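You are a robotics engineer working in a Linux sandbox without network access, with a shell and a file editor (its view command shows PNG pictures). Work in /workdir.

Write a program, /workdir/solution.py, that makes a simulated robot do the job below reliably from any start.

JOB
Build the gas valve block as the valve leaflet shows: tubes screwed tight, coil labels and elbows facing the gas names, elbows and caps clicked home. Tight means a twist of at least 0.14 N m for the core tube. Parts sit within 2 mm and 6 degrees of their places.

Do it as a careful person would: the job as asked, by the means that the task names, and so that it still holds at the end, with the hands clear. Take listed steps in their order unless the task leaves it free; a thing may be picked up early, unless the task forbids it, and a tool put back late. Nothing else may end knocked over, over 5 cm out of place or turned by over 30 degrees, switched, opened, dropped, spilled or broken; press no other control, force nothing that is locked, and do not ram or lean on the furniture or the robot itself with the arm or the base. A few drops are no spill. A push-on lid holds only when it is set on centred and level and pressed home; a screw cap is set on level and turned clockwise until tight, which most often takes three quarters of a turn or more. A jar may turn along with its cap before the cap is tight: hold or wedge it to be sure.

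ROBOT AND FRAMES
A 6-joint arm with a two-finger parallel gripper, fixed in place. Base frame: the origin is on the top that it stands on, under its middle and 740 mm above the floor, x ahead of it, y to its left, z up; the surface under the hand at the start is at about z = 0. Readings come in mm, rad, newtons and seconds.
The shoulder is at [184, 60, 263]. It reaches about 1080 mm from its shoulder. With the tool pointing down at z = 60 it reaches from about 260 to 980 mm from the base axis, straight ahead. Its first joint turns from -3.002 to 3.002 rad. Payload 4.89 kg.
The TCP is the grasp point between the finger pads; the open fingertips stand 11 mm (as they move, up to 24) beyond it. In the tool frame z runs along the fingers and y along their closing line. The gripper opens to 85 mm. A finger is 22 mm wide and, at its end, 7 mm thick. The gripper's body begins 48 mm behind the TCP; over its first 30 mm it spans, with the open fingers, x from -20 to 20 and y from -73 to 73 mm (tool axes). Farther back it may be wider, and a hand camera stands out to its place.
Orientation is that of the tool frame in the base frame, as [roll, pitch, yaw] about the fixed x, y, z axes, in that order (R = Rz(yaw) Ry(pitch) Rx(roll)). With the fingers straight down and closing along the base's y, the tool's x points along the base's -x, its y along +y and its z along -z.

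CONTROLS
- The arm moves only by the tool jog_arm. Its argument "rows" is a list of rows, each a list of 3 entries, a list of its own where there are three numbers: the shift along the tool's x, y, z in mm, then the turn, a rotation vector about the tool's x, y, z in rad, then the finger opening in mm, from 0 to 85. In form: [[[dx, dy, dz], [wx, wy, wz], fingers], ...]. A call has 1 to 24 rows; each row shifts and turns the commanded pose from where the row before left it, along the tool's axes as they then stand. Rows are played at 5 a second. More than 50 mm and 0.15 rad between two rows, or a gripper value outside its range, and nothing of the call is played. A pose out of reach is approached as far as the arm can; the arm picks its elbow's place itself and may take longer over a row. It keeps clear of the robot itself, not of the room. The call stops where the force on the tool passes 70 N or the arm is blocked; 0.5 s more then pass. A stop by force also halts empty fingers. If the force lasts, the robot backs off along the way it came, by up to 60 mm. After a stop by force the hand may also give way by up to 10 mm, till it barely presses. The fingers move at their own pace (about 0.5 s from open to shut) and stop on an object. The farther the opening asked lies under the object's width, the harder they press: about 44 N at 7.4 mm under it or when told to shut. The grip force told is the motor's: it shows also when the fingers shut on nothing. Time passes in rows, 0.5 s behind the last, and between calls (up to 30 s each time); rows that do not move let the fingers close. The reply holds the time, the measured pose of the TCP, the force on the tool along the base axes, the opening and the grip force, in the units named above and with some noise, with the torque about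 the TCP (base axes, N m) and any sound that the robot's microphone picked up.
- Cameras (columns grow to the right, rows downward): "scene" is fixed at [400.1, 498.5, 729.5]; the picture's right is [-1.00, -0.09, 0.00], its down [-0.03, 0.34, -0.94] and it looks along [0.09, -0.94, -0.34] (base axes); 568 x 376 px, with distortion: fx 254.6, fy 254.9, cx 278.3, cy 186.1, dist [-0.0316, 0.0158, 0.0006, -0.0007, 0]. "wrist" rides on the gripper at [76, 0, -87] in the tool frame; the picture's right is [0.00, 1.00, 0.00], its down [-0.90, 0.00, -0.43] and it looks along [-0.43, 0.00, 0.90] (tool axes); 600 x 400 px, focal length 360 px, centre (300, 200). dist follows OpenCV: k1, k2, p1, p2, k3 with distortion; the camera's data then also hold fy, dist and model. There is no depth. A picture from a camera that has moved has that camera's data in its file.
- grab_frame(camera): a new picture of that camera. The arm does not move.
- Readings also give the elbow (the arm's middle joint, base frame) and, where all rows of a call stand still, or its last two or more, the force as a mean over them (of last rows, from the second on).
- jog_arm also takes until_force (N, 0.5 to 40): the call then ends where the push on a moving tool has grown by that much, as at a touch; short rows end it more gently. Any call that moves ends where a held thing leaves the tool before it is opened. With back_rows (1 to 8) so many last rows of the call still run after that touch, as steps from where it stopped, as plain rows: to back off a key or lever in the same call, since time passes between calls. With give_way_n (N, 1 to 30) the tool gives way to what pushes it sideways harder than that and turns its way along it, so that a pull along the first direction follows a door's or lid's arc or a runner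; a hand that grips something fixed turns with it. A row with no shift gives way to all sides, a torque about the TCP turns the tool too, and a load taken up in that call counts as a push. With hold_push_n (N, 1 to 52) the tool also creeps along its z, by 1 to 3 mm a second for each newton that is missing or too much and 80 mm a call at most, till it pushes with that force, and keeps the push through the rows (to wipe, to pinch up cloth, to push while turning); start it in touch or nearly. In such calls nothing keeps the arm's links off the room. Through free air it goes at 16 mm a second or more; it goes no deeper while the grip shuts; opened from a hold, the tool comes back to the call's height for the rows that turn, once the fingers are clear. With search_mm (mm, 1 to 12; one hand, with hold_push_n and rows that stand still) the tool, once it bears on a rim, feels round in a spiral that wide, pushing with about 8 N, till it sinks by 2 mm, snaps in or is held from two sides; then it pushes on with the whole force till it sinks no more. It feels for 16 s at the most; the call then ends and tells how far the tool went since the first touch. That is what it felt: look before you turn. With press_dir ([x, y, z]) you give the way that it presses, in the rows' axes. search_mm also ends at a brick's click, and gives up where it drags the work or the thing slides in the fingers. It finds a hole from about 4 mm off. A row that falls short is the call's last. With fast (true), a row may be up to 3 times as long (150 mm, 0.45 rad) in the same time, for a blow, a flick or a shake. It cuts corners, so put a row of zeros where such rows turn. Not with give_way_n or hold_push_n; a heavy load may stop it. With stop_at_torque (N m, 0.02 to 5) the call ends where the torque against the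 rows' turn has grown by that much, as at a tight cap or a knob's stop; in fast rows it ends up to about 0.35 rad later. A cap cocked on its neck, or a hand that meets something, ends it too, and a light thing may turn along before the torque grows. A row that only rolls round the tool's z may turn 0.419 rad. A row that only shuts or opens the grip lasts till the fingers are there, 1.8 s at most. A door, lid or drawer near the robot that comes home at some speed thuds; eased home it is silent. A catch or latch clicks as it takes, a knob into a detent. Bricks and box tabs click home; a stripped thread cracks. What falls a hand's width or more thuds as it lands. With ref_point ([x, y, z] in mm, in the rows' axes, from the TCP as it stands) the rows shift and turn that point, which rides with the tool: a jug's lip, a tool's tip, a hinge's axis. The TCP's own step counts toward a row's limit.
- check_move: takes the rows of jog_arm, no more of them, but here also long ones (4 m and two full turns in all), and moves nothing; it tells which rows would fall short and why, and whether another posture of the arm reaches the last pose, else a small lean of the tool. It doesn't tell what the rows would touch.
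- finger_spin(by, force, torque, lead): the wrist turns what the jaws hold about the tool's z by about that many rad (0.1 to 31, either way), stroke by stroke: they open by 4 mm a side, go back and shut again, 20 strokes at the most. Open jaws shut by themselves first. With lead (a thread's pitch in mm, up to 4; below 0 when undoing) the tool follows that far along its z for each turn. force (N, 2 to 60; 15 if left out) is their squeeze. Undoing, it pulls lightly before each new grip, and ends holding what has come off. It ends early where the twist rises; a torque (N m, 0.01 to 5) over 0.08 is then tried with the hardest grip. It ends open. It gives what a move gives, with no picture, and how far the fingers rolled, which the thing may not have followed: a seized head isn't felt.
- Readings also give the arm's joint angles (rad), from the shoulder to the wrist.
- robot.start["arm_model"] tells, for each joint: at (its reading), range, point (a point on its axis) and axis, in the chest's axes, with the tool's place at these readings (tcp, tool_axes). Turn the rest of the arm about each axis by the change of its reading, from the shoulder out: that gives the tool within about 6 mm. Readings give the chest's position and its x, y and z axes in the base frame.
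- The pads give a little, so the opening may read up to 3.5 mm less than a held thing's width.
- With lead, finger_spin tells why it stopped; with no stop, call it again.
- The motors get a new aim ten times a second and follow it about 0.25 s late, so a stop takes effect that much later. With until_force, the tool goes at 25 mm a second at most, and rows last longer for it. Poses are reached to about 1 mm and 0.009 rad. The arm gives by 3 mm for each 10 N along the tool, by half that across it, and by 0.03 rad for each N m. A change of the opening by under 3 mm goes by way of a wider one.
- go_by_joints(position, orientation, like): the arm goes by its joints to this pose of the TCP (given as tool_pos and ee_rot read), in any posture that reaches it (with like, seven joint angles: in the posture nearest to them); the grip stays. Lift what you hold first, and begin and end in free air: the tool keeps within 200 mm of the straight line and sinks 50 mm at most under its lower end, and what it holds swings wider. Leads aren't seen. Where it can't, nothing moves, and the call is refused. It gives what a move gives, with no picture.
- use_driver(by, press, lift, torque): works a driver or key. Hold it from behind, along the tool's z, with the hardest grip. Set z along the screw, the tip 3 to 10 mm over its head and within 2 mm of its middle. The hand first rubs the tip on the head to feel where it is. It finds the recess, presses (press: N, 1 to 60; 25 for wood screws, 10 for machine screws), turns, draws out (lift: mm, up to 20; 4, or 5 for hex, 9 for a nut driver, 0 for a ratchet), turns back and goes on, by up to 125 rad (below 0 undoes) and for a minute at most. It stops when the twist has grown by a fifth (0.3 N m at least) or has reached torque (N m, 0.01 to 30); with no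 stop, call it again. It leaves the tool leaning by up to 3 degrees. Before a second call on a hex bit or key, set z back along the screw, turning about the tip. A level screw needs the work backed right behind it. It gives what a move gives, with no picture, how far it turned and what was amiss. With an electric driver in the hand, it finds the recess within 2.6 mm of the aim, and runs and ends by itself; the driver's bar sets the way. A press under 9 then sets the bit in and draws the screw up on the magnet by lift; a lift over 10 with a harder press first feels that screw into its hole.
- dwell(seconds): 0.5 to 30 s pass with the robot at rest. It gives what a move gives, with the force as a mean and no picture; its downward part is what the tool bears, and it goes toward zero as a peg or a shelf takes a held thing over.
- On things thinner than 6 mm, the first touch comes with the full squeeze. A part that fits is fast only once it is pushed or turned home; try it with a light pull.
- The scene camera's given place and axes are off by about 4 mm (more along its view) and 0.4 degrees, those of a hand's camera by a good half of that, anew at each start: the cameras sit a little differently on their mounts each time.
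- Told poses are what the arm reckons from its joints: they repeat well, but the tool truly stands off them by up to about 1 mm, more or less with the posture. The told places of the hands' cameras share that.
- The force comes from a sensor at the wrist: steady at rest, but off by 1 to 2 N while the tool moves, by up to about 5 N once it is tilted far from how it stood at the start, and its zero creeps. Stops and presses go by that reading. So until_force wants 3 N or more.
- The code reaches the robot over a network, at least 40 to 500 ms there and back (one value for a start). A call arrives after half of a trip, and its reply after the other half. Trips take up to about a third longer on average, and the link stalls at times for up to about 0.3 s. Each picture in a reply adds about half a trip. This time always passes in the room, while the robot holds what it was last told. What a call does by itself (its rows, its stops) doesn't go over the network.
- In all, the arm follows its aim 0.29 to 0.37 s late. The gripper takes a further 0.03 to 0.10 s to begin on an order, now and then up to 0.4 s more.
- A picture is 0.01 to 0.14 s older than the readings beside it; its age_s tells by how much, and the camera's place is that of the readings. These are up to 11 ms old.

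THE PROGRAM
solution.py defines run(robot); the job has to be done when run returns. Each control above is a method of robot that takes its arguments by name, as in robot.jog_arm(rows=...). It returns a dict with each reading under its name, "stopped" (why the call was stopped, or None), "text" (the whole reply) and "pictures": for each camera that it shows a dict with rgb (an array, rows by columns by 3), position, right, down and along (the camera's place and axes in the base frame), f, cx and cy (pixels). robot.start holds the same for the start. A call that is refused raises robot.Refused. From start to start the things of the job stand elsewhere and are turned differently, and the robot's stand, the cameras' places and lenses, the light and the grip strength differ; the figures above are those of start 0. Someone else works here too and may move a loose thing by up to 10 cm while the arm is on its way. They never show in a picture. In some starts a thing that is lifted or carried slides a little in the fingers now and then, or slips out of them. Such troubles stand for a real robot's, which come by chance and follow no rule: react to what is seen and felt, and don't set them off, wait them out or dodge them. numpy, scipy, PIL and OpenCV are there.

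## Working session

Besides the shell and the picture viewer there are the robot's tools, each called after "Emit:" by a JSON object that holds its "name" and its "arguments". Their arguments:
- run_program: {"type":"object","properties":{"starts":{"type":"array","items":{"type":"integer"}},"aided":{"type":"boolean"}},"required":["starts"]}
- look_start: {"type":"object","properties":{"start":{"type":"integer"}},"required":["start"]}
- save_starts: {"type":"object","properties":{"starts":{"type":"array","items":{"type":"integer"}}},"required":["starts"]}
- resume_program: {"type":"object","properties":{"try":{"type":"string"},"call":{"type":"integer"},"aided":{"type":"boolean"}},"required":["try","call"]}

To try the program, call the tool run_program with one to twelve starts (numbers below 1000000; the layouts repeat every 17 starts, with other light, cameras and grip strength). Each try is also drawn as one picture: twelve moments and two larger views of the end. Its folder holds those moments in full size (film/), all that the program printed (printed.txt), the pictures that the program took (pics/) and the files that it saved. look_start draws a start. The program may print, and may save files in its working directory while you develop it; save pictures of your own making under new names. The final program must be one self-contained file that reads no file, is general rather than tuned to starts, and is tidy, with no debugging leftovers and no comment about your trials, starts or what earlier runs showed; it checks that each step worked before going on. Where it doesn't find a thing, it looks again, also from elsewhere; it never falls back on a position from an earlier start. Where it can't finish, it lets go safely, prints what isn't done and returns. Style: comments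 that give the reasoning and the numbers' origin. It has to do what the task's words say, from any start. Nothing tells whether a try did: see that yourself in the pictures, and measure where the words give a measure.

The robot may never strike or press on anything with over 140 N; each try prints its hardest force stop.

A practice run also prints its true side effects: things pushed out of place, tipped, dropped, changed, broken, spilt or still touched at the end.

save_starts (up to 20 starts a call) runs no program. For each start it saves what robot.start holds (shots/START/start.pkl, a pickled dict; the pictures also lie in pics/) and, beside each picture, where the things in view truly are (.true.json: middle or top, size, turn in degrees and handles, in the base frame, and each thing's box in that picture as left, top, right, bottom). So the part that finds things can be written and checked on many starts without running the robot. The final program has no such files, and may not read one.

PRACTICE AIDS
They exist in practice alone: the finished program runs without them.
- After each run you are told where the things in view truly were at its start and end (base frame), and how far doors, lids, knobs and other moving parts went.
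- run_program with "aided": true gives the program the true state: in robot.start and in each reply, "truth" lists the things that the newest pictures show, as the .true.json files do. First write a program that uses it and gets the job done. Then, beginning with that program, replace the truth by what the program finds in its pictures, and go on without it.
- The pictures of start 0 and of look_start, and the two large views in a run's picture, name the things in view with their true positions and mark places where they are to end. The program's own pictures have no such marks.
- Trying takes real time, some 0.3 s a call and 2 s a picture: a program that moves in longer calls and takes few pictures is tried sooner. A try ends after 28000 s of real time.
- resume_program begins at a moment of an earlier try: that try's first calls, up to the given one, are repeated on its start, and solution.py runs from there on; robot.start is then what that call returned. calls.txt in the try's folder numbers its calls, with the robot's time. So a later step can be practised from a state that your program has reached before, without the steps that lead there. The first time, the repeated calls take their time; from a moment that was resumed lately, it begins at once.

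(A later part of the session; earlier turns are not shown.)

```bash
cd /workdir; cat src/s5_world.py; cat src/s7_arm.py; ls dev; cat dev/trace.py dev/state.py dev/resume.py
```

```text
# ---------------------------------------------------------------------------------------------
# What the robot knows of the bench, and how it finds it in pictures
# ---------------------------------------------------------------------------------------------

def bench_cover(block, looks, height):
    """A plan of what is not wood (+0.5), wood (-0.5) or unseen (0) at a height.

    On the bench itself one look that shows wood is proof enough; higher up the looks are averaged."""
    points = Ground.points(block, height)
    pixels = [look.project(points) for look in looks]
    seen = np.array([sample(look.clear.astype(np.float32), p) > .99 for look, p in zip(looks, pixels)])
    wood = np.array([sample(look.shown('wood'), p) for look, p in zip(looks, pixels)]) * seen
    return np.float32((.5 - (wood.sum(0) / seen.sum(0).clip(1) if height else wood.max(0))) * seen.any(0))


def find_rectangle(cover, size, low, high):
    """The pose in the plan of the rectangle, with its middle between low and high, that stands out best."""
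    best = (-np.inf, None)
    for yaw in np.arange(-30, 31, 1.5):
        points = Ground.points(spin(2, yaw))[..., :2]
        turned = sample(cover, (points - Ground.low[:2]) / Ground.CELL)
        inner, whole, outer = (cv2.boxFilter(turned, -1, [int((side + band) / Ground.CELL) | 1 for side in size],
                                             normalize=False) for band in (-16, 0, 16))
        score = (2 * whole - inner - outer) * ((points > low) & (points < high)).all(2)
        i = np.unravel_index(score.argmax(), score.shape)
        if score[i] > best[0]:
            best = (score[i], spin(2, yaw) @ shift(Ground.X[i], Ground.Y[i]))
    return best[1]


def spots(look, kind):
    """The rays through the blobs of a kind's colour and size in a look, with their strengths."""
    size = (7 if kind is COIL else 3.5) * look.focal[0] / look.eye[2] / 2
    shown = cv2.resize(look.shown(kind.colour), None, fx=.5, fy=.5, interpolation=cv2.INTER_AREA)
    response = blur(shown, size) - .7 * blur(shown, 4 * size)
    peaks = response == ndimage.maximum_filter(response, int(6 * size))
    rows, columns = np.nonzero(peaks & (response > (.15 if kind is PLUNGER else .35)))
    flat = (2 * np.c_[columns, rows] + .5 - look.centre) / look.focal
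    return zip(response[rows, columns], unit(np.c_[flat, np.ones(len(flat))] @ look.pose[:3, :3].T))


def all_turns(kind):
    """Turns that cover all the ways a part could be turned, about 11 degrees apart if it is round and else 20."""
    count = 340 if kind.is_round else 100
    ways = [spin(2, 137.5 * k) @ spin(1, np.degrees(np.arccos(1 - (2 * k + 1) / count))) for k in range(count)]
    return [way @ spin(2, roll) for way in ways for roll in range(0, 360, 360 if kind.is_round else 20)]


def level_shifts(reach):
    return np.array([(x, y, 0.) for x, y in itertools.product(range(-reach, reach + 1, 2), repeat=2)])


FREE_SHIFTS = np.array(list(itertools.product(np.arange(-10, 11, 2.5), repeat=3)))


class World:
    def __init__(self, block):
        self.block = Body(BLOCK, block)
        self.racks, self.loose, self.fitted, self.doubted = [], [], [], []
        # Till it has been surveyed, all that may stand on the bench is one lump, with the leaflets behind it.
        self.wall = Body((Box((-2000, 370, 0), (2000, 900, 2000)), Box((-1100, 150, 0), (-680, 400, 500))), block)
        self.clutter = Body((Box((-600, -320, 0), (1200, 250, 100)),), block)
        self.leaflet = Body((Tent(-320, 1000),), block @ shift(y=130))

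    def bodies(self, but=None):
        furniture = [self.block, self.wall, self.leaflet, self.clutter, *self.racks]
        return [body for body in furniture + self.loose + self.fitted if body is not but]

    def around(self, point, but=None, within=70):
        """The things near a point; by default those that may hide some of a part there."""
        return [body for body in (self.block, *self.racks, *self.loose, *self.fitted)
                if body is not but and body.hull.distance(body.local(point)) < within]

    def solid_distance(self, points):
        return np.min([body.distance(points) for body in (self.block, *self.racks)], 0)

    def on_block(self, part):
        return (np.abs(self.block.local(part.middle)[:2]) < BLOCK[0].half[:2]).all()

    def move_block(self, at):
        """Moves the block, and with it all that stands in it."""
        for part in filter(self.on_block, self.loose + self.fitted):
            part.pose = at @ inverse(self.block.pose) @ part.pose
        self.block.pose = at

    def map_bench(self, looks):
        """Finds the racks beside the block, the leaflet behind it, and what else covers the bench."""
        block = self.block.pose
        covers = {height: bench_cover(block, looks, height) for height in (0, 5, 19)}
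        self.racks = []
        for shape, low, high in ((PLUNGER_RACK, (-450, -200), (-150, 200)), (COIL_RACK, (150, -200), (420, 200))):
            at = block @ find_rectangle(covers[shape[0].high[2]], 2 * shape[0].half[:2], low, high)
            self.racks.append(Body(shape, fit(shape[:1], at, [look for look in looks if apart(look.pose, at) < 550])))
        foot = block @ find_rectangle(covers[0], (420, 190), (-250, 150), (250, 400)) @ shift(y=-95)
        face = fit(LEAFLET_FACE, foot @ spin(0, -Tent.LEAN), [look for look in looks if apart(look.pose, foot) < 550])
        self.leaflet = Body(LEAFLET, face @ spin(0, Tent.LEAN) @ shift(y=-2))
        points = Ground.points(block, 1.)
        covered = ndimage.binary_closing(covers[0] > .1, iterations=6) | (covers[0] == 0) & (Ground.Y > 150)
        for body in (self.block, self.leaflet, *self.racks):
            covered &= body.hull.distance(body.local(points)) > 10
        # No part is 60 mm across, so what is wider than that is something else.
        covered = cv2.morphologyEx(covered.astype(np.uint8), cv2.MORPH_OPEN, np.ones((30, 30), np.uint8)) > 0
        self.clutter = Body((Ground(covered),), block)

    def in_sight(self, point, eye):
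        ray = point + np.outer(np.arange(25, np.linalg.norm(eye - point), 8), unit(eye - point))
        return not any(body.holds(ray).any() for body in (STAND, self.block, self.leaflet))

    def showing(self, point, looks, most=4):
        """The nearest of the looks that show a point."""
        star = point + 10 * np.r_[np.eye(3), -np.eye(3)]
        clear = [look for look in looks if look.clear.ravel()[look.index(look.project(star))].all()
                 and self.in_sight(point, look.eye)]
        return sorted(clear, key=lambda look: np.linalg.norm(look.eye - point))[:most]

    def floors(self, point):
        """The heights of the level tops on which a part at this place could stand; on the plunger rack
        also that of a tube's foot in one of its holes."""
        heights, lowest = [0.], 0.
        for body in (self.block, *self.racks):
            for top in (solid for solid in body.shape if isinstance(solid, Box)):
                beyond = (np.abs(body.local(point) - top.middle) - top.half)[:2].max()
                heights += [top.high[2]] * int(beyond < 8)
                lowest = max(lowest, top.high[2] * (beyond < -8))
        return [height for height in heights if height >= lowest] + [19 - 6.8] * int(lowest == 19)

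    def settle(self, kind, at, looks, but=None):
        """The part fitted from this pose. One that rests on a level top stays so, unless another attitude
        explains the looks clearly better."""
        others = self.around(apply(at, kind.middle), but)
        poses = [fit(kind.shape, at, looks, LEVEL, others)]
        if len(looks) > 1:
            poses.append(fit(kind.shape, poses[0], looks, FREE, others, (4, 3, 3, 2, 2, 2, 1.4, 1.4, 1, 1, 1, 1)))
        if kind.is_round:  # nothing shows a turn about its axis, so a fit must not add one
            poses = [pointed(pose(at[:3, :3], fitted[:3, 3]), fitted[:3, 2]) for fitted in poses]
        if all(abs(tilt(rest[:3, 2]) - tilt(at[:3, 2])) > 2 for rest in kind.rests):
            poses.reverse()
        return clearly_best([rated(kind, upright_or_not(kind, fitted, looks), looks, others) for fitted in poses])

    def search(self, kind, eye, ray, looks, reach=8):
        """The best of all the ways in which a part of this kind could lie on a level top within reach of a ray."""
        def point_at(height):
            return eye + ray * (height - eye[2]) / ray[2]

        floors = [floor for floor in (0, 5, 8, 19 - 6.8, 19, BLOCK_TOP) if floor in self.floors(point_at(floor + 12))]
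        views = self.showing(point_at(min(floors) + 15), looks) if floors else []
        tries, shifts = [], level_shifts(reach)
        for rest, floor in itertools.product(kind.rests, floors if views else ()):
            x, y, _ = point_at(floor + apply(rest, kind.middle)[2])
            poses = [shift(x, y, floor) @ spin(2, yaw) @ rest
                     for yaw in range(0, 360, 360 if kind.is_round and abs(rest[2, 2]) > .99 else 15)]
            scores = np.array([rate(kind, at, views[:3], (), shifts, True)[0] for at in poses])
            best = scores.max(1)
            tries += [(best[k], shift(*shifts[scores[k].argmax()]) @ poses[k])
                      for k in np.nonzero((best >= np.roll(best, 1)) & (best >= np.roll(best, -1)))[0]]
        tries = sorted(tries, key=lambda entry: -entry[0])[:10]
        poses = [fit(kind.shape, at, views, reaches=(3, 2, 2, 1.4), coarse=True)
                 for score, at in tries if score > .6 * tries[0][0] + 3]
        return self.best_twin(self.best_of(kind, poses, views), views) if poses else None

    def search_freely(self, kind, point, looks):
        """The best of all the ways in which a part of this kind could lie, lean or hang near a point."""
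        views = self.showing(point, looks)
        shifts = FREE_SHIFTS[self.solid_distance(point + FREE_SHIFTS) > -2]
        poses = [shift(*point) @ turn @ shift(*-kind.middle) for turn in all_turns(kind)]
        scores = [rate(kind, at, views[:3], (), shifts, True)[0] for at in poses]
        tries = sorted(zip(scores, poses), key=lambda entry: -entry[0].max())[:12]
        poses = [fit(kind.shape, shift(*shifts[score.argmax()]) @ at, views, FREE, coarse=True) for score, at in tries]
        resting = self.search(kind, point, -UP, looks, 16)
        return clearly_best([resting] * bool(resting) + [self.best_twin(self.best_of(kind, poses, views), views)])

    def best_of(self, kind, poses, looks, but=None):
        # Only its label shows that a coil stands on its head, and a plunger's steel top may mirror something dark.
        # So both count as upright here; they are checked again in the block.
        poses = [at @ kind.overturned if kind in (COIL, PLUNGER) and at[2, 2] < -.9 else at for at in poses]
        poses = sorted(poses, key=lambda at: -rate(kind, at, looks)[0][0])[:3]
        # Parts are laid out standing, so the other ways of lying need a little more proof.
        return max((self.settle(kind, at, looks, but) for at in poses),
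                   key=lambda part: part.score * (1.04 if part.pose[2, 2] > .9 else 1))

    def best_twin(self, part, looks, but=None):
        return self.best_of(part.kind, [part.pose] + [part.pose @ twin for twin in part.kind.twins], looks, but)

    def recheck(self, looks, parts):
        """Refits those of these loose parts that the looks show. Any no longer there are forgotten and returned."""
        gone = []
        for part in list(parts):
            views = [look for look in self.showing(part.middle, looks)
                     if unhidden(self.around(part.middle, part), part.middle[None], look.eye)[0]]
            if not views:
                continue
            seen = self.settle(part.kind, part.pose, views, part)
            # Where a part has gone, a fit finds a fifth of its edges at most. Steel on the grey block shows few more.
            there = seen.edges > .25 if part.kind is PLUNGER and self.on_block(part) else seen.borne_out(.38)
            if there and np.linalg.norm(seen.middle - part.middle) < 6:
                part.pose = clearly_best([seen, self.best_twin(seen, views, part)]).pose
            else:
                self.loose.remove(part)
                gone.append(part)
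        return gone

    def miss(self, part):
        """Notes a failure to get hold of a part. After three it may have been a trick of the light."""
        part.misses += 1
        if part.misses == 3:
            self.loose.remove(part)
            self.doubted.append(part)

    def lacking(self, kind):
        return STOCK[kind] - sum(part.kind is kind for part in self.loose + self.fitted)

    def blank_known(self, looks):
        face = Body(LEAFLET_FACE, self.leaflet.pose @ spin(0, -Tent.LEAN))
        furniture = [self.block, Body(BLOCK_MARKS, self.block.pose), *self.racks, Body(RACK_HOLES, self.racks[0].pose)]
        for look in looks:
            look.blank(furniture, [face, *self.loose, *self.fitted])

    def is_new(self, part):
        """Whether a find can be a missing part, and not one of another job's. A hole looks like a part
        that is sunk to its top, but no real one goes in by more than half."""
        skin = apply(part.pose, surface_of(part.shape))
        sunk = (self.solid_distance(skin) < -2).mean()
        return (self.lacking(part.kind) > 0 and sunk < .55 and skin[:, 2].min() > -4
                and self.clutter.distance(skin).max() > 0
                and not any(part.overlaps(other) for other in self.loose + self.fitted + self.doubted))

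    def lying(self, kind, looks, on_block=True):
        """Unknown parts of a kind that seem to rest on a level top, the surest first."""
        blobs = [(*blob, look) for look in looks for blob in spots(look, kind)]
        # The block and the racks are as grey as steel, so a plunger makes no blob on them.
        known = [self.leaflet, *self.loose, *self.fitted]
        known += [self.block, *self.racks] if kind is PLUNGER else [] if on_block else [self.block]
        found, sure, tried = [], [], []
        for _, ray, look in sorted(blobs, key=lambda blob: -blob[0]):
            path = look.eye + np.outer(np.arange(110, -1, -3) - look.eye[2], ray / ray[2])
            x, y = self.block.local(path[-1])[:2]
            if (abs(x) > 570 or not -400 < y < 330 or self.clutter.distance(path[-1:])[0] < 3
                    or any(body.distance(path).min() < 3 for body in known + sure)
                    or any(np.linalg.norm(path - point, axis=1).min() < 8 for point in tried)):
                continue
            tried.append(path[-5])
            part = self.search(kind, look.eye, ray, looks)
            if part and part.borne_out() and self.is_new(part) and self.showing(part.middle, looks):
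                found.append(part)
                sure += [part] * int(part.edges > .6)
            if len(sure) >= self.lacking(kind):
                break
        return sorted(found, key=lambda part: -part.edges - .2 * part.colour)
< truncated lines 249-294 >
...A step did not go as planned."""


MOST_ROWS = 24
THINNEST = 4.  # mm: the opening reads more on any part, be it only an elbow's stem
TOUCH = 6.  # N: clear of the force reading's error while moving, and too little to shift a part in the fingers


class Arm:
    def __init__(self, robot, listen):
        self.robot, self.reading, self.listen = robot, robot.start, listen
        self.aim, self.opening = self.tool, 85.
        self.held, self.held_width = None, 0.

    @property
    def tool(self):
        return pose(Rotation.from_euler('xyz', self.reading['ee_rot']).as_matrix(), self.reading['tool_pos'])

    @property
    def width(self):
        return max(0., self.reading['width'])

    @property
    def tips(self):
        return apply(self.tool, (0, 0, fingertip(self.width)))

    def rows(self, poses):
        return [[apply(inverse(a), b[:3, 3]).tolist(), turn_between(a, b).tolist(), float(self.opening)]
                for a, b in zip([self.aim, *poses], poses)]

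    def call(self, control, **arguments):
        """Runs one of the robot's controls and returns why it stopped, if it did."""
        before = self.tips
        try:
            self.reading = control(**arguments)
        except self.robot.Refused as refusal:
            raise Mishap(f'a move was refused: {refusal}')
        self.aim = self.tool
        self.listen(str(self.reading.get('heard')), np.array([before, self.tips]))
        if self.held and (self.width < self.held_width - 5 or 'left the tool' in str(self.reading['stopped'])):
            held, self.held = self.held, None
            # If the loss has not stopped this move it stops the next, so that is made one that does not matter.
            self.follow([self.aim @ shift(z=-1), self.aim])
            if self.width < THINNEST:
                raise Mishap('the part slipped out')
            self.held, self.held_width = held, self.width
            raise Mishap('the part has turned in the fingers')
        if 'leant on' in self.reading['text']:
            raise Mishap('the arm touched something')
        return self.reading['stopped']

    def follow(self, poses, **options):
        """Plays the poses as rows and returns why it stopped, if it did."""
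        for first in range(0, len(poses), MOST_ROWS):
            some = poses[first:first + MOST_ROWS]
            stopped = self.call(self.robot.jog_arm, rows=self.rows(some), **options)
            if stopped:
                return stopped
            self.aim = some[-1]
        return None

    def move(self, poses, **options):
        stopped = self.follow(poses, **options)
        if stopped:
            raise Mishap(f'a move was stopped: {stopped}')

    def slide(self, goal, step=20., force=TOUCH):
        """Goes straight to a pose, or till it touches something, and returns how far short it ends."""
        self.follow(line(self.aim, goal, step, .05), until_force=force)
        return apart(self.tool, goal)

    def settle_at(self, goal):
        """Ends a move in free air. Stops leave the commanded pose a little off the one kept here, so the
        last step is reckoned from the measured pose."""
        self.aim = self.tool
        self.move(line(self.aim, goal, 20.) + [goal] * 2)

    def fingers(self, opening):
        self.opening = opening
        self.move([self.aim] * 2)

    def can_follow(self, poses):
        some = poses[::-int(np.ceil(len(poses) / MOST_ROWS))][::-1]
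        try:
            return 'would fall short' not in self.robot.check_move(rows=self.rows(some))
        except self.robot.Refused:
            return False

    def travel(self, bodies, goal, opening=None):
        """Goes round the bodies to a pose, with the narrower of the old and the new opening on the way."""
        width = self.width if self.held else min(self.opening, opening)
        for path in routes(bodies, self.aim, goal, width, self.held):
            if self.can_follow(path):
                self.opening = 0. if self.held else width
                self.move(path)
                self.opening = 0. if self.held else opening
                self.settle_at(goal)
                return True
        return False

    def feel(self):
        """Feels round for the hole, pressing straight down."""
        self.follow([self.aim] * 3, hold_push_n=10, search_mm=3, press_dir=(-self.tool[2, :3]).tolist())
        self.aim = self.tool

    def press(self, force):
        """Presses down from up to 8 mm above till it bears this force; the arm gives by 0.3 mm a newton."""
        self.slide(shift(z=-8 - .3 * force) @ self.aim, 1.5, force)

    def back_off(self, distance=HOVER):
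        """Draws back along the fingers, but not to the end of the arm's reach."""
        way = (self.aim @ shift(z=-back) for back in np.arange(5, distance + 1, 5))
        way = list(itertools.takewhile(lambda tool: clearance([], tool, 0, strict=False) > 0, way))
        if way:
            self.slide(way[-1], force=15)
_all.py
a.py
base.py
build.py
cl.sh
ed.py
exp.py
fake.py
fb.py
fit0.py
fr.py
g1.py
h7.npy
inject.py
k.py
lay.py
lg.sh
m1.py
m2.py
m3.py
m4.py
m5.py
mont.py
probe.py
resume.py
self_exp.py
selfan.py
show.py
sounds.py
state.py
survey_exp.py
sv.py
t1.py
t10.py
t11.py
t12.py
t13.py
t14.py
t15.py
t16.py
t17.py
t18.py
t19.py
t2.py
t20.py
t21.py
t22.py
t23.py
t24.py
t25.py
t26.py
t27.py
t28.py
t29.py
t3.py
t30.py
t31.py
t32.py
t33.py
t34.py
t35.py
t36.py
t37.py
t38.py
t39.py
t4.py
t40.py
t41.py
t42.py
t43.py
t44.py
t45.py
t5.py
t6.py
t7.py
t8.py
t9.py
trace.py
vw.py
# ---- dev only: tracing ----
import pickle, traceback, time, sys, os
np.set_printoptions(precision=1, suppress=True, linewidth=200, legacy='1.25')
_LOG = open('log.txt', 'w', buffering=1)
_S = {'n': 0, 'depth': 0, 'job': None, 'truth': [], 'pics': 0}
def log(*a): print('  ' * _S['depth'] + ' '.join(map(str, a)), file=_LOG)
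_NAME = {'coil': 'valve coil', 'plunger': 'valve plunger', 'cap': 'coil cap', 'core tube': 'core tube', **{c + ' elbow': c + ' hose elbow' for c in STATIONS}}
def _b(p):
    w = _S['job'].world if _S['job'] else None
    return (w.block.local(np.array(p, float)) if w else np.array(p, float)).round(1)
def _err(kind, at):
    c = [x for x in _S['truth'] or [] if x['name'] == _NAME[kind.name]]
    if not c: return ''
    m = Part(kind, at).middle
    x = min(c, key=lambda x: np.linalg.norm(m - x['centre']))
    yaw = (np.degrees(np.arctan2(at[1, 0], at[0, 0])) - x['yaw'] + 180) % 360 - 180
    return f"[err {m - x['centre']} tilt {tilt(at[:3, 2]):.0f}/{x['tilt']}" + ('' if kind.is_round else f' yaw {yaw:.0f}') + ']'
def _d(v):
    if isinstance(v, Part): return f'<{v.kind.name} {_b(v.pose[:3, 3])} t{tilt(v.pose[:3, 2]):.0f}>'
    if isinstance(v, Kind): return v.name
    if isinstance(v, Move): return f'<move c{v.cost:.1f} w{v.width:.0f} o{v.opening:.0f} lean {tilt(-v.pick[:3, 2]):.0f}/{tilt(-v.place[:3, 2]):.0f}>'
    if isinstance(v, Target): return f'<target {_b(v.poses[0][:3, 3])}>'
    if isinstance(v, np.ndarray): return str(_b(v[:3, 3])) if v.shape == (4, 4) else str(v)
    if isinstance(v, (list, tuple)): return f'[{len(v)}]' if len(v) > 3 or any(not np.isscalar(u) for u in v) else str(v)
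    if isinstance(v, (Look, Picture)): return 'look'
    if isinstance(v, float): return f'{v:.1f}'
    return str(v)[:40]
class _Proxy:
    def __init__(s, robot): s._r = robot; s.start = robot.start; s.Refused = robot.Refused
    def __getattr__(s, name):
        f = getattr(s._r, name)
        def call(**kw):
            _S['n'] += 1
            try: r = f(**kw)
            except s.Refused as e:
                log(f"#{_S['n']} {name} REFUSED {e}"); raise
            if name == 'grab_frame':
                _S['truth'] = r.get('truth'); job = _S['job']
                p = dict(r['pictures'][kw['camera']]); p.update(tool=job.arm.tool, width=job.arm.width, truth=r.get('truth'), n=_S['n'],
                    held=job.arm.held and (job.arm.held.kind.name, job.arm.held.pose), wood=job.wood, correction=job.correction,
                    block=job.world and job.world.block.pose,
                    parts=job.world and [(q.kind.name, q.pose, q in job.world.fitted) for q in job.world.loose + job.world.fitted])
                os.makedirs('fr', exist_ok=True); pickle.dump(p, open(f"fr/{_S['n']:04d}.pkl", 'wb'))
                log(f"#{_S['n']} grab {kw['camera']}")
            elif name == 'check_move':
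                if 'would fall short' in r: log(f"#{_S['n']} check SHORT", r['text'][:150])
            else:
                o = {k: v for k, v in kw.items() if k != 'rows'}
                log(f"#{_S['n']} t{r['t']:.0f} {name[:3]} {len(kw.get('rows', []))} {o or ''} -> {_b(r['tool_pos'])} F{np.array(r['force'])} w{r['width']}", str(r['stopped'] or '').split(';')[0].replace('the force on the tool changed by as much as was asked', 'FORCE'), r.get('heard') or '')
            return r
        return call
def _trace(cls, name):
    f = getattr(cls, name)
    def g(self, *a, **k):
        log(f'> {name}', *map(_d, a), *[f'{n}={_d(v)}' for n, v in k.items()]); _S['depth'] += 1
        try:
            r = f(self, *a, **k)
            if r is not None and name not in ('view', 'survey'): log('=', _d(r), _err(r.kind, r.pose) if isinstance(r, Part) else '')
            return r
        except Mishap as e:
            log('! MISHAP', e); raise
        finally: _S['depth'] -= 1
    setattr(cls, name, g)
for _n, _f in list(vars(Job).items()):
    if callable(_f) and _n not in ('__init__', 'frame', 'look', 'travel', 'view', 'listen'): _trace(Job, _n)
_init = Job.__init__
def _ji(s, robot): _S['job'] = s; _init(s, robot)
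Job.__init__ = _ji
_settle = World.settle
def _recheck_wrap(f):
    def g(self, looks, parts, *a, **k):
        parts = list(parts); before = [p.pose for p in parts]; seen = {}
        def st(self, kind, at, looks, but=None):
            r = _settle(self, kind, at, looks, but); seen.setdefault(id(but), r); return r
        World.settle = st
        try: r = f(self, looks, parts, *a, **k)
        finally: World.settle = _settle
        for p, b in zip(parts, before):
            q = seen.get(id(p))
            if q and (len(parts) < 6 or p not in self.loose): log('recheck', _d(q), f'moved {apart(b, q.pose):.1f} e{q.edges:.2f} c{q.colour:.2f}', _err(q.kind, q.pose), ('' if apart(p.pose, q.pose) < .01 else 'TWIN ' + _d(p) + _err(p.kind, p.pose)) if p in self.loose else 'GONE')
        return r
    return g
World.recheck = _recheck_wrap(World.recheck)
def _fm_wrap(f):
    def g(self, kind, looks, **k):
        t = time.process_time(); r = f(self, kind, looks, **k)
        log(f.__name__, kind.name, len(looks), f'cpu {time.process_time() - t:.0f}:', *[f'{_d(q)} e{q.edges:.2f} c{q.colour:.2f} {_err(q.kind, q.pose) if self.fitted or len(looks) != 12 else ""}' for q in r[:4]])
        return r
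    return g
World.lying, World.fallen = _fm_wrap(World.lying), _fm_wrap(World.fallen)
_confirm = Job.confirm
def _cf(self, part):
    n = len(self.world.loose); r = _confirm(self, part); q = self.world.loose[-1]
    log('CONFIRMED' if len(self.world.loose) > n else 'REJECTED', *([_d(q), f'e{q.edges:.2f} c{q.colour:.2f}', _err(q.kind, q.pose)] if len(self.world.loose) > n else []))
    return r
Job.confirm = _cf
_rate = rate
def rate(kind, at, looks, *a, **k):
    r = _rate(kind, at, looks, *a, **k)
    if any(sys._getframe(k).f_code.co_name.startswith('sight') for k in (1, 2, 3)): log('rate', kind.name, _b(at[:3, 3]), f'{r[0][0]:.0f} e{r[1][0]:.2f} c{r[2][0]:.2f}', _err(kind, at))
    return r
_matched = matched
def matched(shape, at, look, *a, **k):
    r = _matched(shape, at, look, *a, **k)
    if any(sys._getframe(k).f_code.co_name.startswith('sight') for k in (1, 2)): log('matched', f'{r:.2f}', _b(at[:3, 3]))
    return r
_fill = Job.fill
def _dump(self, *a):
    w = self.world; P = lambda q: (q.kind.name, q.pose, False)
    os.makedirs('st', exist_ok=True)
    pickle.dump(dict(block=w.block.pose, racks=[r.pose for r in w.racks], leaflet=w.leaflet.pose, clutter=(w.clutter.pose, [(np.float32(m), h) for m, h in w.clutter.shape[0].maps]),
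        loose=[P(q) for q in w.loose], done={(k.name, s): P(q) for (k, s), q in self.done.items()}, wood=self.wood, correction=self.correction, opening=self.arm.opening),
        open(f"st/{_S['n']:04d}_{a[0].name.split()[-1]}_{a[1]}.pkl", 'wb'))
    return _fill(self, *a)
Job.fill = lambda self, *a: (_dump if a[1] == 'green' else _fill)(self, *a)
_print = print
_run = run
def run(robot):
    try: _run(_Proxy(robot))
    except Exception:
        s = traceback.format_exc(); log(s); _print(s[-600:])
    import resource; _print('calls', _S['n'], 'cpu', round(time.process_time()), 'MB', resource.getrusage(0).ru_maxrss >> 10)
# dev: rebuilds the world from a state dump
def load_state(path):
    import pickle
    s = pickle.load(open(path, 'rb')); K = {k.name: k for k in STOCK}
    def P(t):
        p = Part(K[t[0]], t[1], 1, 1, 1); p.clicked = t[2]; return p
    w = World(s['block']); w.racks = [Body(sh, p) for sh, p in zip((PLUNGER_RACK, COIL_RACK), s['racks'])]
    w.leaflet = Body(LEAFLET, s['leaflet']); g = Ground(np.zeros(Ground.X.shape, bool)); g.maps = s['clutter'][1]
    w.clutter = Body((g,), s['clutter'][0]); w.loose = [P(t) for t in s['loose']]
    done = {(K[k], st): P(t) for (k, st), t in s['done'].items()}; w.fitted = list(done.values())
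    return w, done, s
# dev: continue from a state dump, after some sabotage (STATE and sabotage are defined in the file that follows)
def _resume(self):
    w, done, s = load_state(STATE); self.world, self.done, self.wood, self.correction = w, done, s['wood'], s['correction']
    self.arm.opening = s['opening']
    sabotage(self)
Job.get_to_know = _resume
_inspect = Job.inspect
def _build(self):
    self.get_to_know(); steps = []
    for k, stage in enumerate(STAGES[:LAST + 1]):
        steps += stage
        if all(step in self.done for step in steps): continue
        for _ in range(4):
            for step in steps:
                if step not in self.done: self.fill(*step)
            self.inspect()
            if len(self.done) == len(steps): break
        else: raise Mishap('a part cannot be made to sit right')
Job.build = _build
def lay(job, part, rest, up=0, spot=None):
    w = job.world; spot = free_spot(w, part) if spot is None else spot
    poses = [shift(*spot + up * UP) @ spin(2, yaw) @ rest @ spin(2, t) for yaw in range(0, 360, 30) for t in range(0, 360, 45 if part.kind.is_round else 360)]
    tg = Target([p for p in poses if handy(w, part, p)], 0., 0.)
    job.carry(part, plan_moves(w, part, tg, job.arm.aim)[0], tg, False); return w.loose[-1]
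def drop_at(job, part, at):
    w = job.world; tg = Target(turned_copies(part.kind, w.block.pose @ at), 0., 0.)
    m = plan_moves(w, part, tg, job.arm.aim)[0]; tool = job.pick(part, m, True); job.arm.move(line(tool, shift(z=55) @ tool)); job.travel(m.place)
    job.arm.held = None; job.arm.fingers(job.arm.width + 8); job.arm.fingers(0.); job.recover()
```

```bash
cd /workdir; cat src/s1_geom.py src/s3_things.py; sed -n 1,120p src/s4_vision.py
```

```text
"""Builds the gas valve block as its leaflet shows.

The leaflet's order is: plungers into the bores, dark end down; core tubes screwed tight over them; each elbow
clicked into the port of its colour, hose towards the gas names; coils over the tubes, labels the same way; caps
clicked onto the studs.

The block is spotted by its three coloured ports and measured from close by, which also calibrates the hand camera.
A survey of the bench then finds racks, leaflet and parts by fitting their shapes to edges and colours. For each
part the program plans one grip that suits both the pick and the seat, regripping where there is none. It sights
the part before the pick, in the fingers and in its seat, and inspects the block after each of the leaflet's steps.
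It listens for each click. Whatever has been moved or has slipped out is searched for and taken up again.

Lengths are in mm; angles are in degrees unless they belong to joints, rotation vectors or the robot's controls.
"""
import itertools
from collections import namedtuple
from contextlib import suppress
from copy import copy
from functools import lru_cache

import cv2
import numpy as np
from scipy import ndimage
from scipy.spatial.transform import Rotation

# ---------------------------------------------------------------------------------------------
# Poses (4 x 4 matrices, mm) and the arm's kinematics
# ---------------------------------------------------------------------------------------------

UP = np.array([0., 0., 1.])


def pose(turn=np.eye(3), at=(0, 0, 0)):
    T = np.eye(4)
    T[:3, :3], T[:3, 3] = turn, at
    return T


def shift(x=0., y=0., z=0.):
    return pose(at=(x, y, z))


def spin(axis, degrees):
    """A turn about the x (0), y (1) or z (2) axis."""
    T = np.eye(4)
    i, j = (axis + 1) % 3, (axis + 2) % 3
    T[i, i] = T[j, j] = np.cos(np.radians(degrees))
    T[j, i] = np.sin(np.radians(degrees))
    T[i, j] = -T[j, i]
    return T


def inverse(T):
    return pose(T[:3, :3].T, -T[:3, :3].T @ T[:3, 3])


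def apply(T, points):
    return np.asarray(points, float) @ T[:3, :3].T + T[:3, 3]


def unit(v):
    return v / (np.linalg.norm(v, axis=-1, keepdims=True) + 1e-12)


def cross(a, b):
    """For single vectors, where numpy's own is slow."""
    return np.array([a[1] * b[2] - a[2] * b[1], a[2] * b[0] - a[0] * b[2], a[0] * b[1] - a[1] * b[0]])


def turn_between(A, B):
    """The rotation vector that takes pose A's axes to pose B's, in A's axes."""
    return Rotation.from_matrix(A[:3, :3].T @ B[:3, :3]).as_rotvec()


def nudged(T, step):
    """T shifted by step[:3] and turned by step[3:], both in its own axes."""
    return T @ pose(Rotation.from_rotvec(step[3:]).as_matrix(), step[:3])


def pointed(T, axis):
    """T turned about its origin, by as little as will do, to have its z along a unit vector."""
    normal = cross(T[:3, 2], axis)
    angle = np.arctan2(np.linalg.norm(normal), T[:3, 2] @ axis)
    return pose(Rotation.from_rotvec(angle * unit(normal)).as_matrix() @ T[:3, :3], T[:3, 3])


def apart(A, B):
    return np.linalg.norm(A[:3, 3] - B[:3, 3])


def tilt(axis):
    """The angle in degrees between a unit vector and the vertical."""
    return np.degrees(np.arccos(np.clip(axis[2], -1, 1)))


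# Link lengths and joint ranges as robot.start["arm_model"] gives them. Plans stay 0.1 rad inside the
# ranges, and more at the elbow, since a stretched arm follows a straight line badly.
SHOULDER = np.array([60., 0., 263.])
UPPER_ARM, FOREARM, SIDEWAYS, WRIST, HAND = 425., 392., 134., 100., 242.
JOINT_RANGES = np.array([[-2.97, -1.66, 0., -1.15, 0.2, -3.05], [2.97, 1.95, 2.86, 4.76, 2.94, 3.05]])
PLAN_RANGES = JOINT_RANGES + [[.1, .1, .25, .1, .15, .1], [-.1, -.1, -.1, -.1, -.15, -.1]]


def within(q, ranges):
    return ((q >= ranges[0]) & (q <= ranges[1])).all()


def arm_axes(q1):
    """The level directions along and across the arm's plane."""
    return np.array([np.cos(q1), np.sin(q1), 0.]), np.array([-np.sin(q1), np.cos(q1), 0.])


def joints_for(tool):
    """The six joint angles for a tool pose, elbow up as at the start; None if out of reach."""
    ahead = tool[:3, 2]
    wrist = tool[:3, 3] - HAND * ahead - SHOULDER
    radius = np.hypot(wrist[0], wrist[1])
    if radius < SIDEWAYS + 25:
        return None
    q1 = np.arctan2(wrist[1], wrist[0]) - np.arcsin(SIDEWAYS / radius)
    along, across = arm_axes(q1)
    link = unit(cross(ahead, across))
    x, z = (wrist - WRIST * link) @ along, wrist[2] - WRIST * link[2]
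    bend = (x * x + z * z - UPPER_ARM ** 2 - FOREARM ** 2) / (2 * UPPER_ARM * FOREARM)
    if abs(bend) > 1.02:
        return None
    q3 = np.arccos(np.clip(bend, -1, 1))
    q2 = np.arctan2(x, z) - np.arctan2(FOREARM * np.sin(q3), UPPER_ARM + FOREARM * bend)
    q4 = q2 + q3 + np.arctan2(link[2], link @ along)
    q5 = np.arccos(np.clip(ahead @ across, -1, 1))
    q = np.array([q1, q2, q3, q4, q5, np.arctan2(tool[:3, 1] @ link, -tool[:3, 0] @ link)])
    return q if within(q, JOINT_RANGES) else None


def arm_at(q):
    """The tool pose for joint angles q, and the links as (one end, other end, radius)."""
    along, across = arm_axes(q[0])
    elbow = SHOULDER + UPPER_ARM * (np.sin(q[1]) * along + np.cos(q[1]) * UP)
    knuckle = elbow + FOREARM * (np.sin(q[1] + q[2]) * along + np.cos(q[1] + q[2]) * UP)
    link = np.cos(q[3] - q[1] - q[2]) * along + np.sin(q[3] - q[1] - q[2]) * UP
    ahead = np.cos(q[4]) * across + np.sin(q[4]) * cross(across, link)
    wrist = knuckle + SIDEWAYS * across + WRIST * link
    x = -link * np.cos(q[5]) - cross(ahead, link) * np.sin(q[5])
    tool = pose(np.c_[x, cross(ahead, x), ahead], wrist + HAND * ahead)
    links = [(SHOULDER + 138 * across, elbow + 138 * across, 72), (elbow + 138 * across, elbow, 72),
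             (elbow, knuckle, 55), (knuckle - 20 * across, knuckle + SIDEWAYS * across, 56),
             (wrist - 130 * link, wrist, 56), (wrist - 30 * ahead, wrist + 90 * ahead, 52),
             (knuckle - 35 * across, knuckle + 35 * across, 72)]
    return tool, links


# The hand camera's pose on the tool, from the robot's description (x right, y down, z ahead).
CAMERA = pose(np.array([[0, 1, 0], [-.9026, 0, -.4305], [-.4305, 0, .9026]]).T, (76, 0, -87))


def view_pose(target, distance, azimuth, slant, roll=0):
    """The tool pose that has the camera look at target from an azimuth, slant degrees off the vertical."""
    camera = pose(at=target) @ spin(2, azimuth - 90) @ spin(0, -slant) @ shift(z=distance) @ spin(0, 180)
    return camera @ spin(2, roll) @ inverse(CAMERA)
# ---------------------------------------------------------------------------------------------
# The things of the job. Sizes are those of the parts, measured in hand-camera pictures.
# The block's frame: origin on the bench under the middle of its top, x from the green to the blue
# station, y away from the gas names. Each part's frame stands as it does when it is fitted.
# ---------------------------------------------------------------------------------------------

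STATIONS = {'green': -66., 'red': 0., 'blue': 66.}
BLOCK_TOP, PORT_Y, BORE_Y = 43., -22., 20.
BLOCK = (Box((-102, -42, 0), (102, 42, BLOCK_TOP)), Box((-120, -56, 0), (120, 60, 8)),
         *(Round(5.5, 8, 13, at=(x, y, 0)) for x in (-111, 111) for y in (-26, 30)))
BLOCK_MARKS = (Box((-102, -42, BLOCK_TOP - .01), (102, 42, BLOCK_TOP)),
               *(Round(radius, BLOCK_TOP, BLOCK_TOP, at=(x, y, 0))
                 for x in STATIONS.values() for radius, y in ((12.9, PORT_Y), (10.15, BORE_Y))))
PLUNGER_RACK = (Box((-80, -90, 0), (80, 90, 19)),)
RACK_HOLES = tuple(Round(radius, 19, 19, at=(x, y, 0))
                   for x in (-54, 0, 54) for radius, y in ((6.5, -60), (10, 0), (4.5, 60)))
COIL_RACK = (Box((-90, -75, 0), (90, 75, 5)),
             *(Round(radius, 5, top, at=(x, -44, 0)) for x in (-62, 0, 62) for radius, top in ((8, 11.5), (3.7, 16))))
LEAFLET = (Tent(-211, 211),)
LEAFLET_FACE = (Box((-210, 0, 0), (210, .1, 297)),)


class Kind:
    """A sort of part: its shape, the colour that gives it away, the ways it can lie on a level top, and
    the turns after which it looks much the same."""

    def __init__(self, name, shape, colour, rests, twins, is_round=False):
        self.name, self.shape, self.colour, self.twins, self.is_round = name, shape, colour, twins, is_round
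        self.skin = surface_of(shape, 1.2)
        self.colours = np.array([solid.colour for solid in shape])[
            np.argmin([solid.distance(self.skin) - .001 * k for k, solid in enumerate(shape)], 0)]
        self.middle = self.skin[self.colours == colour].mean(0)
        self.rests = [self.laid(turn) for turn in rests]
        self.overturned = shift(z=shape[0].high[2]) @ spin(1, 180)

    def laid(self, turn):
        """The pose with these axes that stands on z = 0 with its middle over the origin."""
        x, y, _ = turn[:3, :3] @ self.middle
        return pose(turn[:3, :3], (-x, -y, -(self.skin @ turn[2, :3]).min()))


def elbow_kind(colour):
    """The origin is where the hose's axis (along -y) meets the stem's (along -z)."""
    shape = (Round(3.9, -23, -9, 'steel'), Round(7, -22, -7, colour, axis=1), Round(7.5, -24.5, -22, 'dark', axis=1),
             Box((-8, -8, -10), (8, 8, 8), colour, 1.5))
    rests = [spin(1, 90), spin(1, -90), spin(0, 37), spin(0, -90), spin(0, 90), spin(0, 180)]
    return Kind(colour + ' elbow', shape, colour, rests, [spin(1, angle) for angle in (90, 180, 270)])


PLUNGER = Kind('plunger', (Round(5.95, 1.7, 40, 'steel', (0, 1.3)), Round(5.7, 0, 1.7, 'dark')), 'steel',
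               [pose(), spin(0, 90), spin(0, 180)], [shift(z=40) @ spin(0, 180)], True)
TUBE = Kind('core tube', (Round(9.3, 0, 6.8, 'yellow'), Round(14.05, 6.8, 18.6, 'yellow'),
                          Round(8.5, 18.6, 51.7, 'steel', (0, 1.3)), Round(4.5, 51.7, 60, 'steel', (0, 1)),
                          Round(6.3, 0, 0, 'hole')), 'yellow', [pose(), spin(0, 99.5)], [], True)
CAP = Kind('cap', (Round(11.1, 0, 12.5, 'yellow', (0, 1.3)), Round(5, 0, 0, 'hole')), 'yellow',
           [pose(), spin(0, 90), spin(0, 180)], [shift(z=12.5) @ spin(0, 180)], True)
COIL = Kind('coil', (Box((-16, -18, 0), (16, 18, 34), 'dark', 1.5), Box((-10.5, 17, 5), (10.5, 21, 29), 'dark'),
                     *(Box((x - .6, 21, 14.5), (x + .6, 29, 20.5), 'yellow') for x in (-6.9, 0, 6.9)),
                     Box((-12, -18.05, 8.5), (12, -18, 25.5), 'light'),
                     Round(9.5, 0, 0, 'hole'), Round(9.5, 34, 34, 'hole')),
            'dark', [pose(), spin(1, 180), spin(1, 90), spin(1, -90), spin(0, 90), spin(0, -53), spin(0, -127)],
            [shift(z=17) @ pose(turn) @ shift(z=-17) for turn in Rotation.create_group('O').as_matrix()])
ELBOWS = {colour: elbow_kind(colour) for colour in STATIONS}
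STOCK = {COIL: 3, **{kind: 1 for kind in ELBOWS.values()}, TUBE: 3, CAP: 3, PLUNGER: 3}


class Part(Body):
    """A part at a pose, with the score and the shares of its edges and colour that the pictures bore out."""

    def __init__(self, kind, at, score=0., edges=0., colour=0.):
        super().__init__(kind.shape, at)
        self.kind, self.score, self.edges, self.colour = kind, score, edges, colour
        self.misses = 0

    def borne_out(self, edges=.52):
        """Whether this share of its edges shows, and its colour; but steel may just mirror what is around it."""
        return self.edges > edges and self.colour > .1 or self.kind is PLUNGER and self.edges > .75

    @property
    def middle(self):
        return apply(self.pose, self.hull.middle)

    def overlaps(self, other):
        return other.distance(apply(self.pose, np.vstack([surface_of(self.shape), self.kind.middle]))).min() < -2.5


# The robot's own foot in the base frame: a raised plate, the camera mast and the first joint's housing.
STAND = Body((Box((-120, -215, 65), (152, 130, 97)), Round(36, 0, 1200, at=(-82, -166, 0)),
              Round(80, 0, 330, at=(60, 0, 0))), pose())
# ---------------------------------------------------------------------------------------------
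# Pictures, and fitting shapes to them
# ---------------------------------------------------------------------------------------------

def ramp(x, low, high):
    return np.clip((x - low) / (high - low), 0, 1)


def blur(image, sigma):
    return cv2.GaussianBlur(image, (0, 0), sigma)


def sample(image, pixels):
    """The image's values at an array of pixels (two leading axes); zero outside."""
    if not pixels.size:
        return np.zeros(pixels.shape[:2] + image.shape[2:])
    return cv2.remap(image, pixels.astype(np.float32), None, cv2.INTER_LINEAR)


FULL = 127


def packed(image):
    """Values from -1 to 1 as bytes, for a search keeps dozens of pictures."""
    return np.rint(image * FULL).astype(np.int8)


class Picture:
    def __init__(self, frame):
        self.told = self.pose = pose(np.c_[frame['right'], frame['down'], frame['along']], frame['position'])
        self.focal = np.array([frame['f'], frame.get('fy', frame['f'])])
        self.centre = np.array([frame['cx'], frame['cy']]) - .5
        self.distortion = frame.get('dist')
        # Brightness, red over green and blue over green, as logarithms: shadows change only the first.
        logs = np.log(blur(frame['rgb'].astype(np.float32), .7) + 10)
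        self.tones = np.dstack([logs.mean(2), logs[..., 0] - logs[..., 1], logs[..., 2] - logs[..., 1]])
        self.size = np.array(logs.shape[1::-1])

    @property
    def eye(self):
        return self.pose[:3, 3]

    def project(self, points):
        local = (points - self.eye) @ self.pose[:3, :3]
        flat = local[..., :2] / np.maximum(local[..., 2:], 1e-2)
        if self.distortion is not None:
            r2 = np.minimum((flat * flat).sum(-1, keepdims=True), 4)
            flat = flat * (1 + self.distortion[0] * r2 + self.distortion[1] * r2 * r2)
        return np.clip(flat * self.focal + self.centre, -9e3, 9e3)

    def silhouette(self, solids, at, grow):
        """A mask of where these solids show, grown by some mm."""
        mask = np.zeros(self.size[::-1], np.uint8)
        for solid in solids:
            points = surface_of((solid,), 20.)
            points = apply(at, points + grow * np.sign(points - points.mean(0)))
            points = points[(points - self.eye) @ self.pose[:3, 2] > 8]
            if len(points) > 2:
                cv2.fillConvexPoly(mask, cv2.convexHull(np.rint(self.project(points)).astype(np.int32)), 1)
        return mask > 0

    def woody(self):
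        """Pixels in the range of colours that the bench has under any of the lights."""
        return (abs(self.tones[..., 1] - .2) < .16) & (abs(self.tones[..., 2] + .36) < .17)


class Look(Picture):
    """A hand-camera picture with its colour and edge maps. Colours are taken relative to the bench's wood."""

    def __init__(self, frame, tool, opening, wood=None, correction=np.zeros(6)):
        super().__init__(frame)
        self.tool, self.pose = tool, nudged(self.told, correction)
        fingers = self.silhouette(finger_shape(round(opening)), tool, 0.)
        self.clear = ~fingers & ~self.silhouette(STAND.shape, pose(), 2.)
        self.clear[[0, -1]] = self.clear[:, [0, -1]] = False
        woody = self.woody() & self.clear
        own = np.median(self.tones[woody if woody.mean() > .03 else self.clear], 0)
        self.wood = own if wood is None else np.r_[own[0], wood[1:]]
        level, a, b = np.moveaxis(self.tones - self.wood.astype(np.float32), 2, 0)
        # Relative to wood, (a, b) is about (-.16, .27) for anything grey, (0, -.6) for the caps, (0, -.35) for
        # brass, and (.6, .15), (-.8, -.2), (-.5, .75) for the red, green and blue elbows.
        red, blue = ramp(a - .3 * np.abs(b), .12, .3), ramp(b, .38, .55)
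        green = ramp(np.minimum(-a - .6 * b, -a), .15, .4)
        plain = (1 - red) * (1 - green) * (1 - blue)
        grey = ramp(b, .06, .18) * plain
        dark = ramp(-level, .25, .55) * ramp(b, -.05, .1) * plain
        maps = {'red': red, 'green': green, 'blue': blue, 'yellow': ramp(-b, .08, .25) * plain, 'dark': dark,
                'steel': grey * ramp(level, -.9, -.5), 'light': ramp(level, -.8, -.4) * plain,
                'hole': ramp(-level, .2, .7), 'wood': 1 - ramp(np.hypot(a, b), .09, .17)}
        self.maps = {colour: packed(shown * self.clear) for colour, shown in maps.items()}
        # Edges as doubled angles, so that the channels add up whatever their sign.
        channels = self.tones * np.float32([1, 2, 1.2])
        dx, dy = (cv2.Sobel(channels, cv2.CV_32F, i, 1 - i, scale=1 / 8) for i in (1, 0))
        self.edges = np.dstack([(dx * dx - dy * dy).sum(2), 2 * (dx * dy).sum(2)])
        sharp = self.edges * (self.clear / ((dx * dx + dy * dy).sum(2) + np.float32(FAINT_EDGE ** 2)))[..., None]
        # A coarse search steps by 2 mm, so it gets the edges' directions blurred by half of that.
        soft = blur(sharp, self.focal[0] / max(self.eye[2], 100))
        self.directions = [packed(edges).reshape(-1, 2) for edges in (sharp, soft * self.clear[..., None])]
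        self.counted, self.tones = self.clear.copy(), self.tones.astype(np.float16)

    def shown(self, colour):
        return self.maps[colour] / np.float32(FULL)

    def blank(self, furniture, parts):
        """Makes these parts and the furniture's edges count for nothing, so that only what is new stands out."""
        known = np.zeros(self.clear.shape, np.uint8)
        for body in furniture:
            known.ravel()[self.index(self.project(apply(body.pose, outline(body.shape, body.pose, self)[0])))] = 1
        self.counted &= cv2.dilate(known, np.ones((7, 7), np.uint8)) == 0
        for part in parts:
            self.counted &= ~self.silhouette(part.shape, part.pose, 1.5)
        for image in self.maps.values():
            image *= self.counted
        for edges in self.directions:
            edges *= self.counted.reshape(-1, 1)

    def normals(self, points, ways):
        """The pixels of points on edges, and the edges' normals there."""
        pixels = self.project(points)
        along = unit(self.project(points + .1 * ways) - pixels)
```

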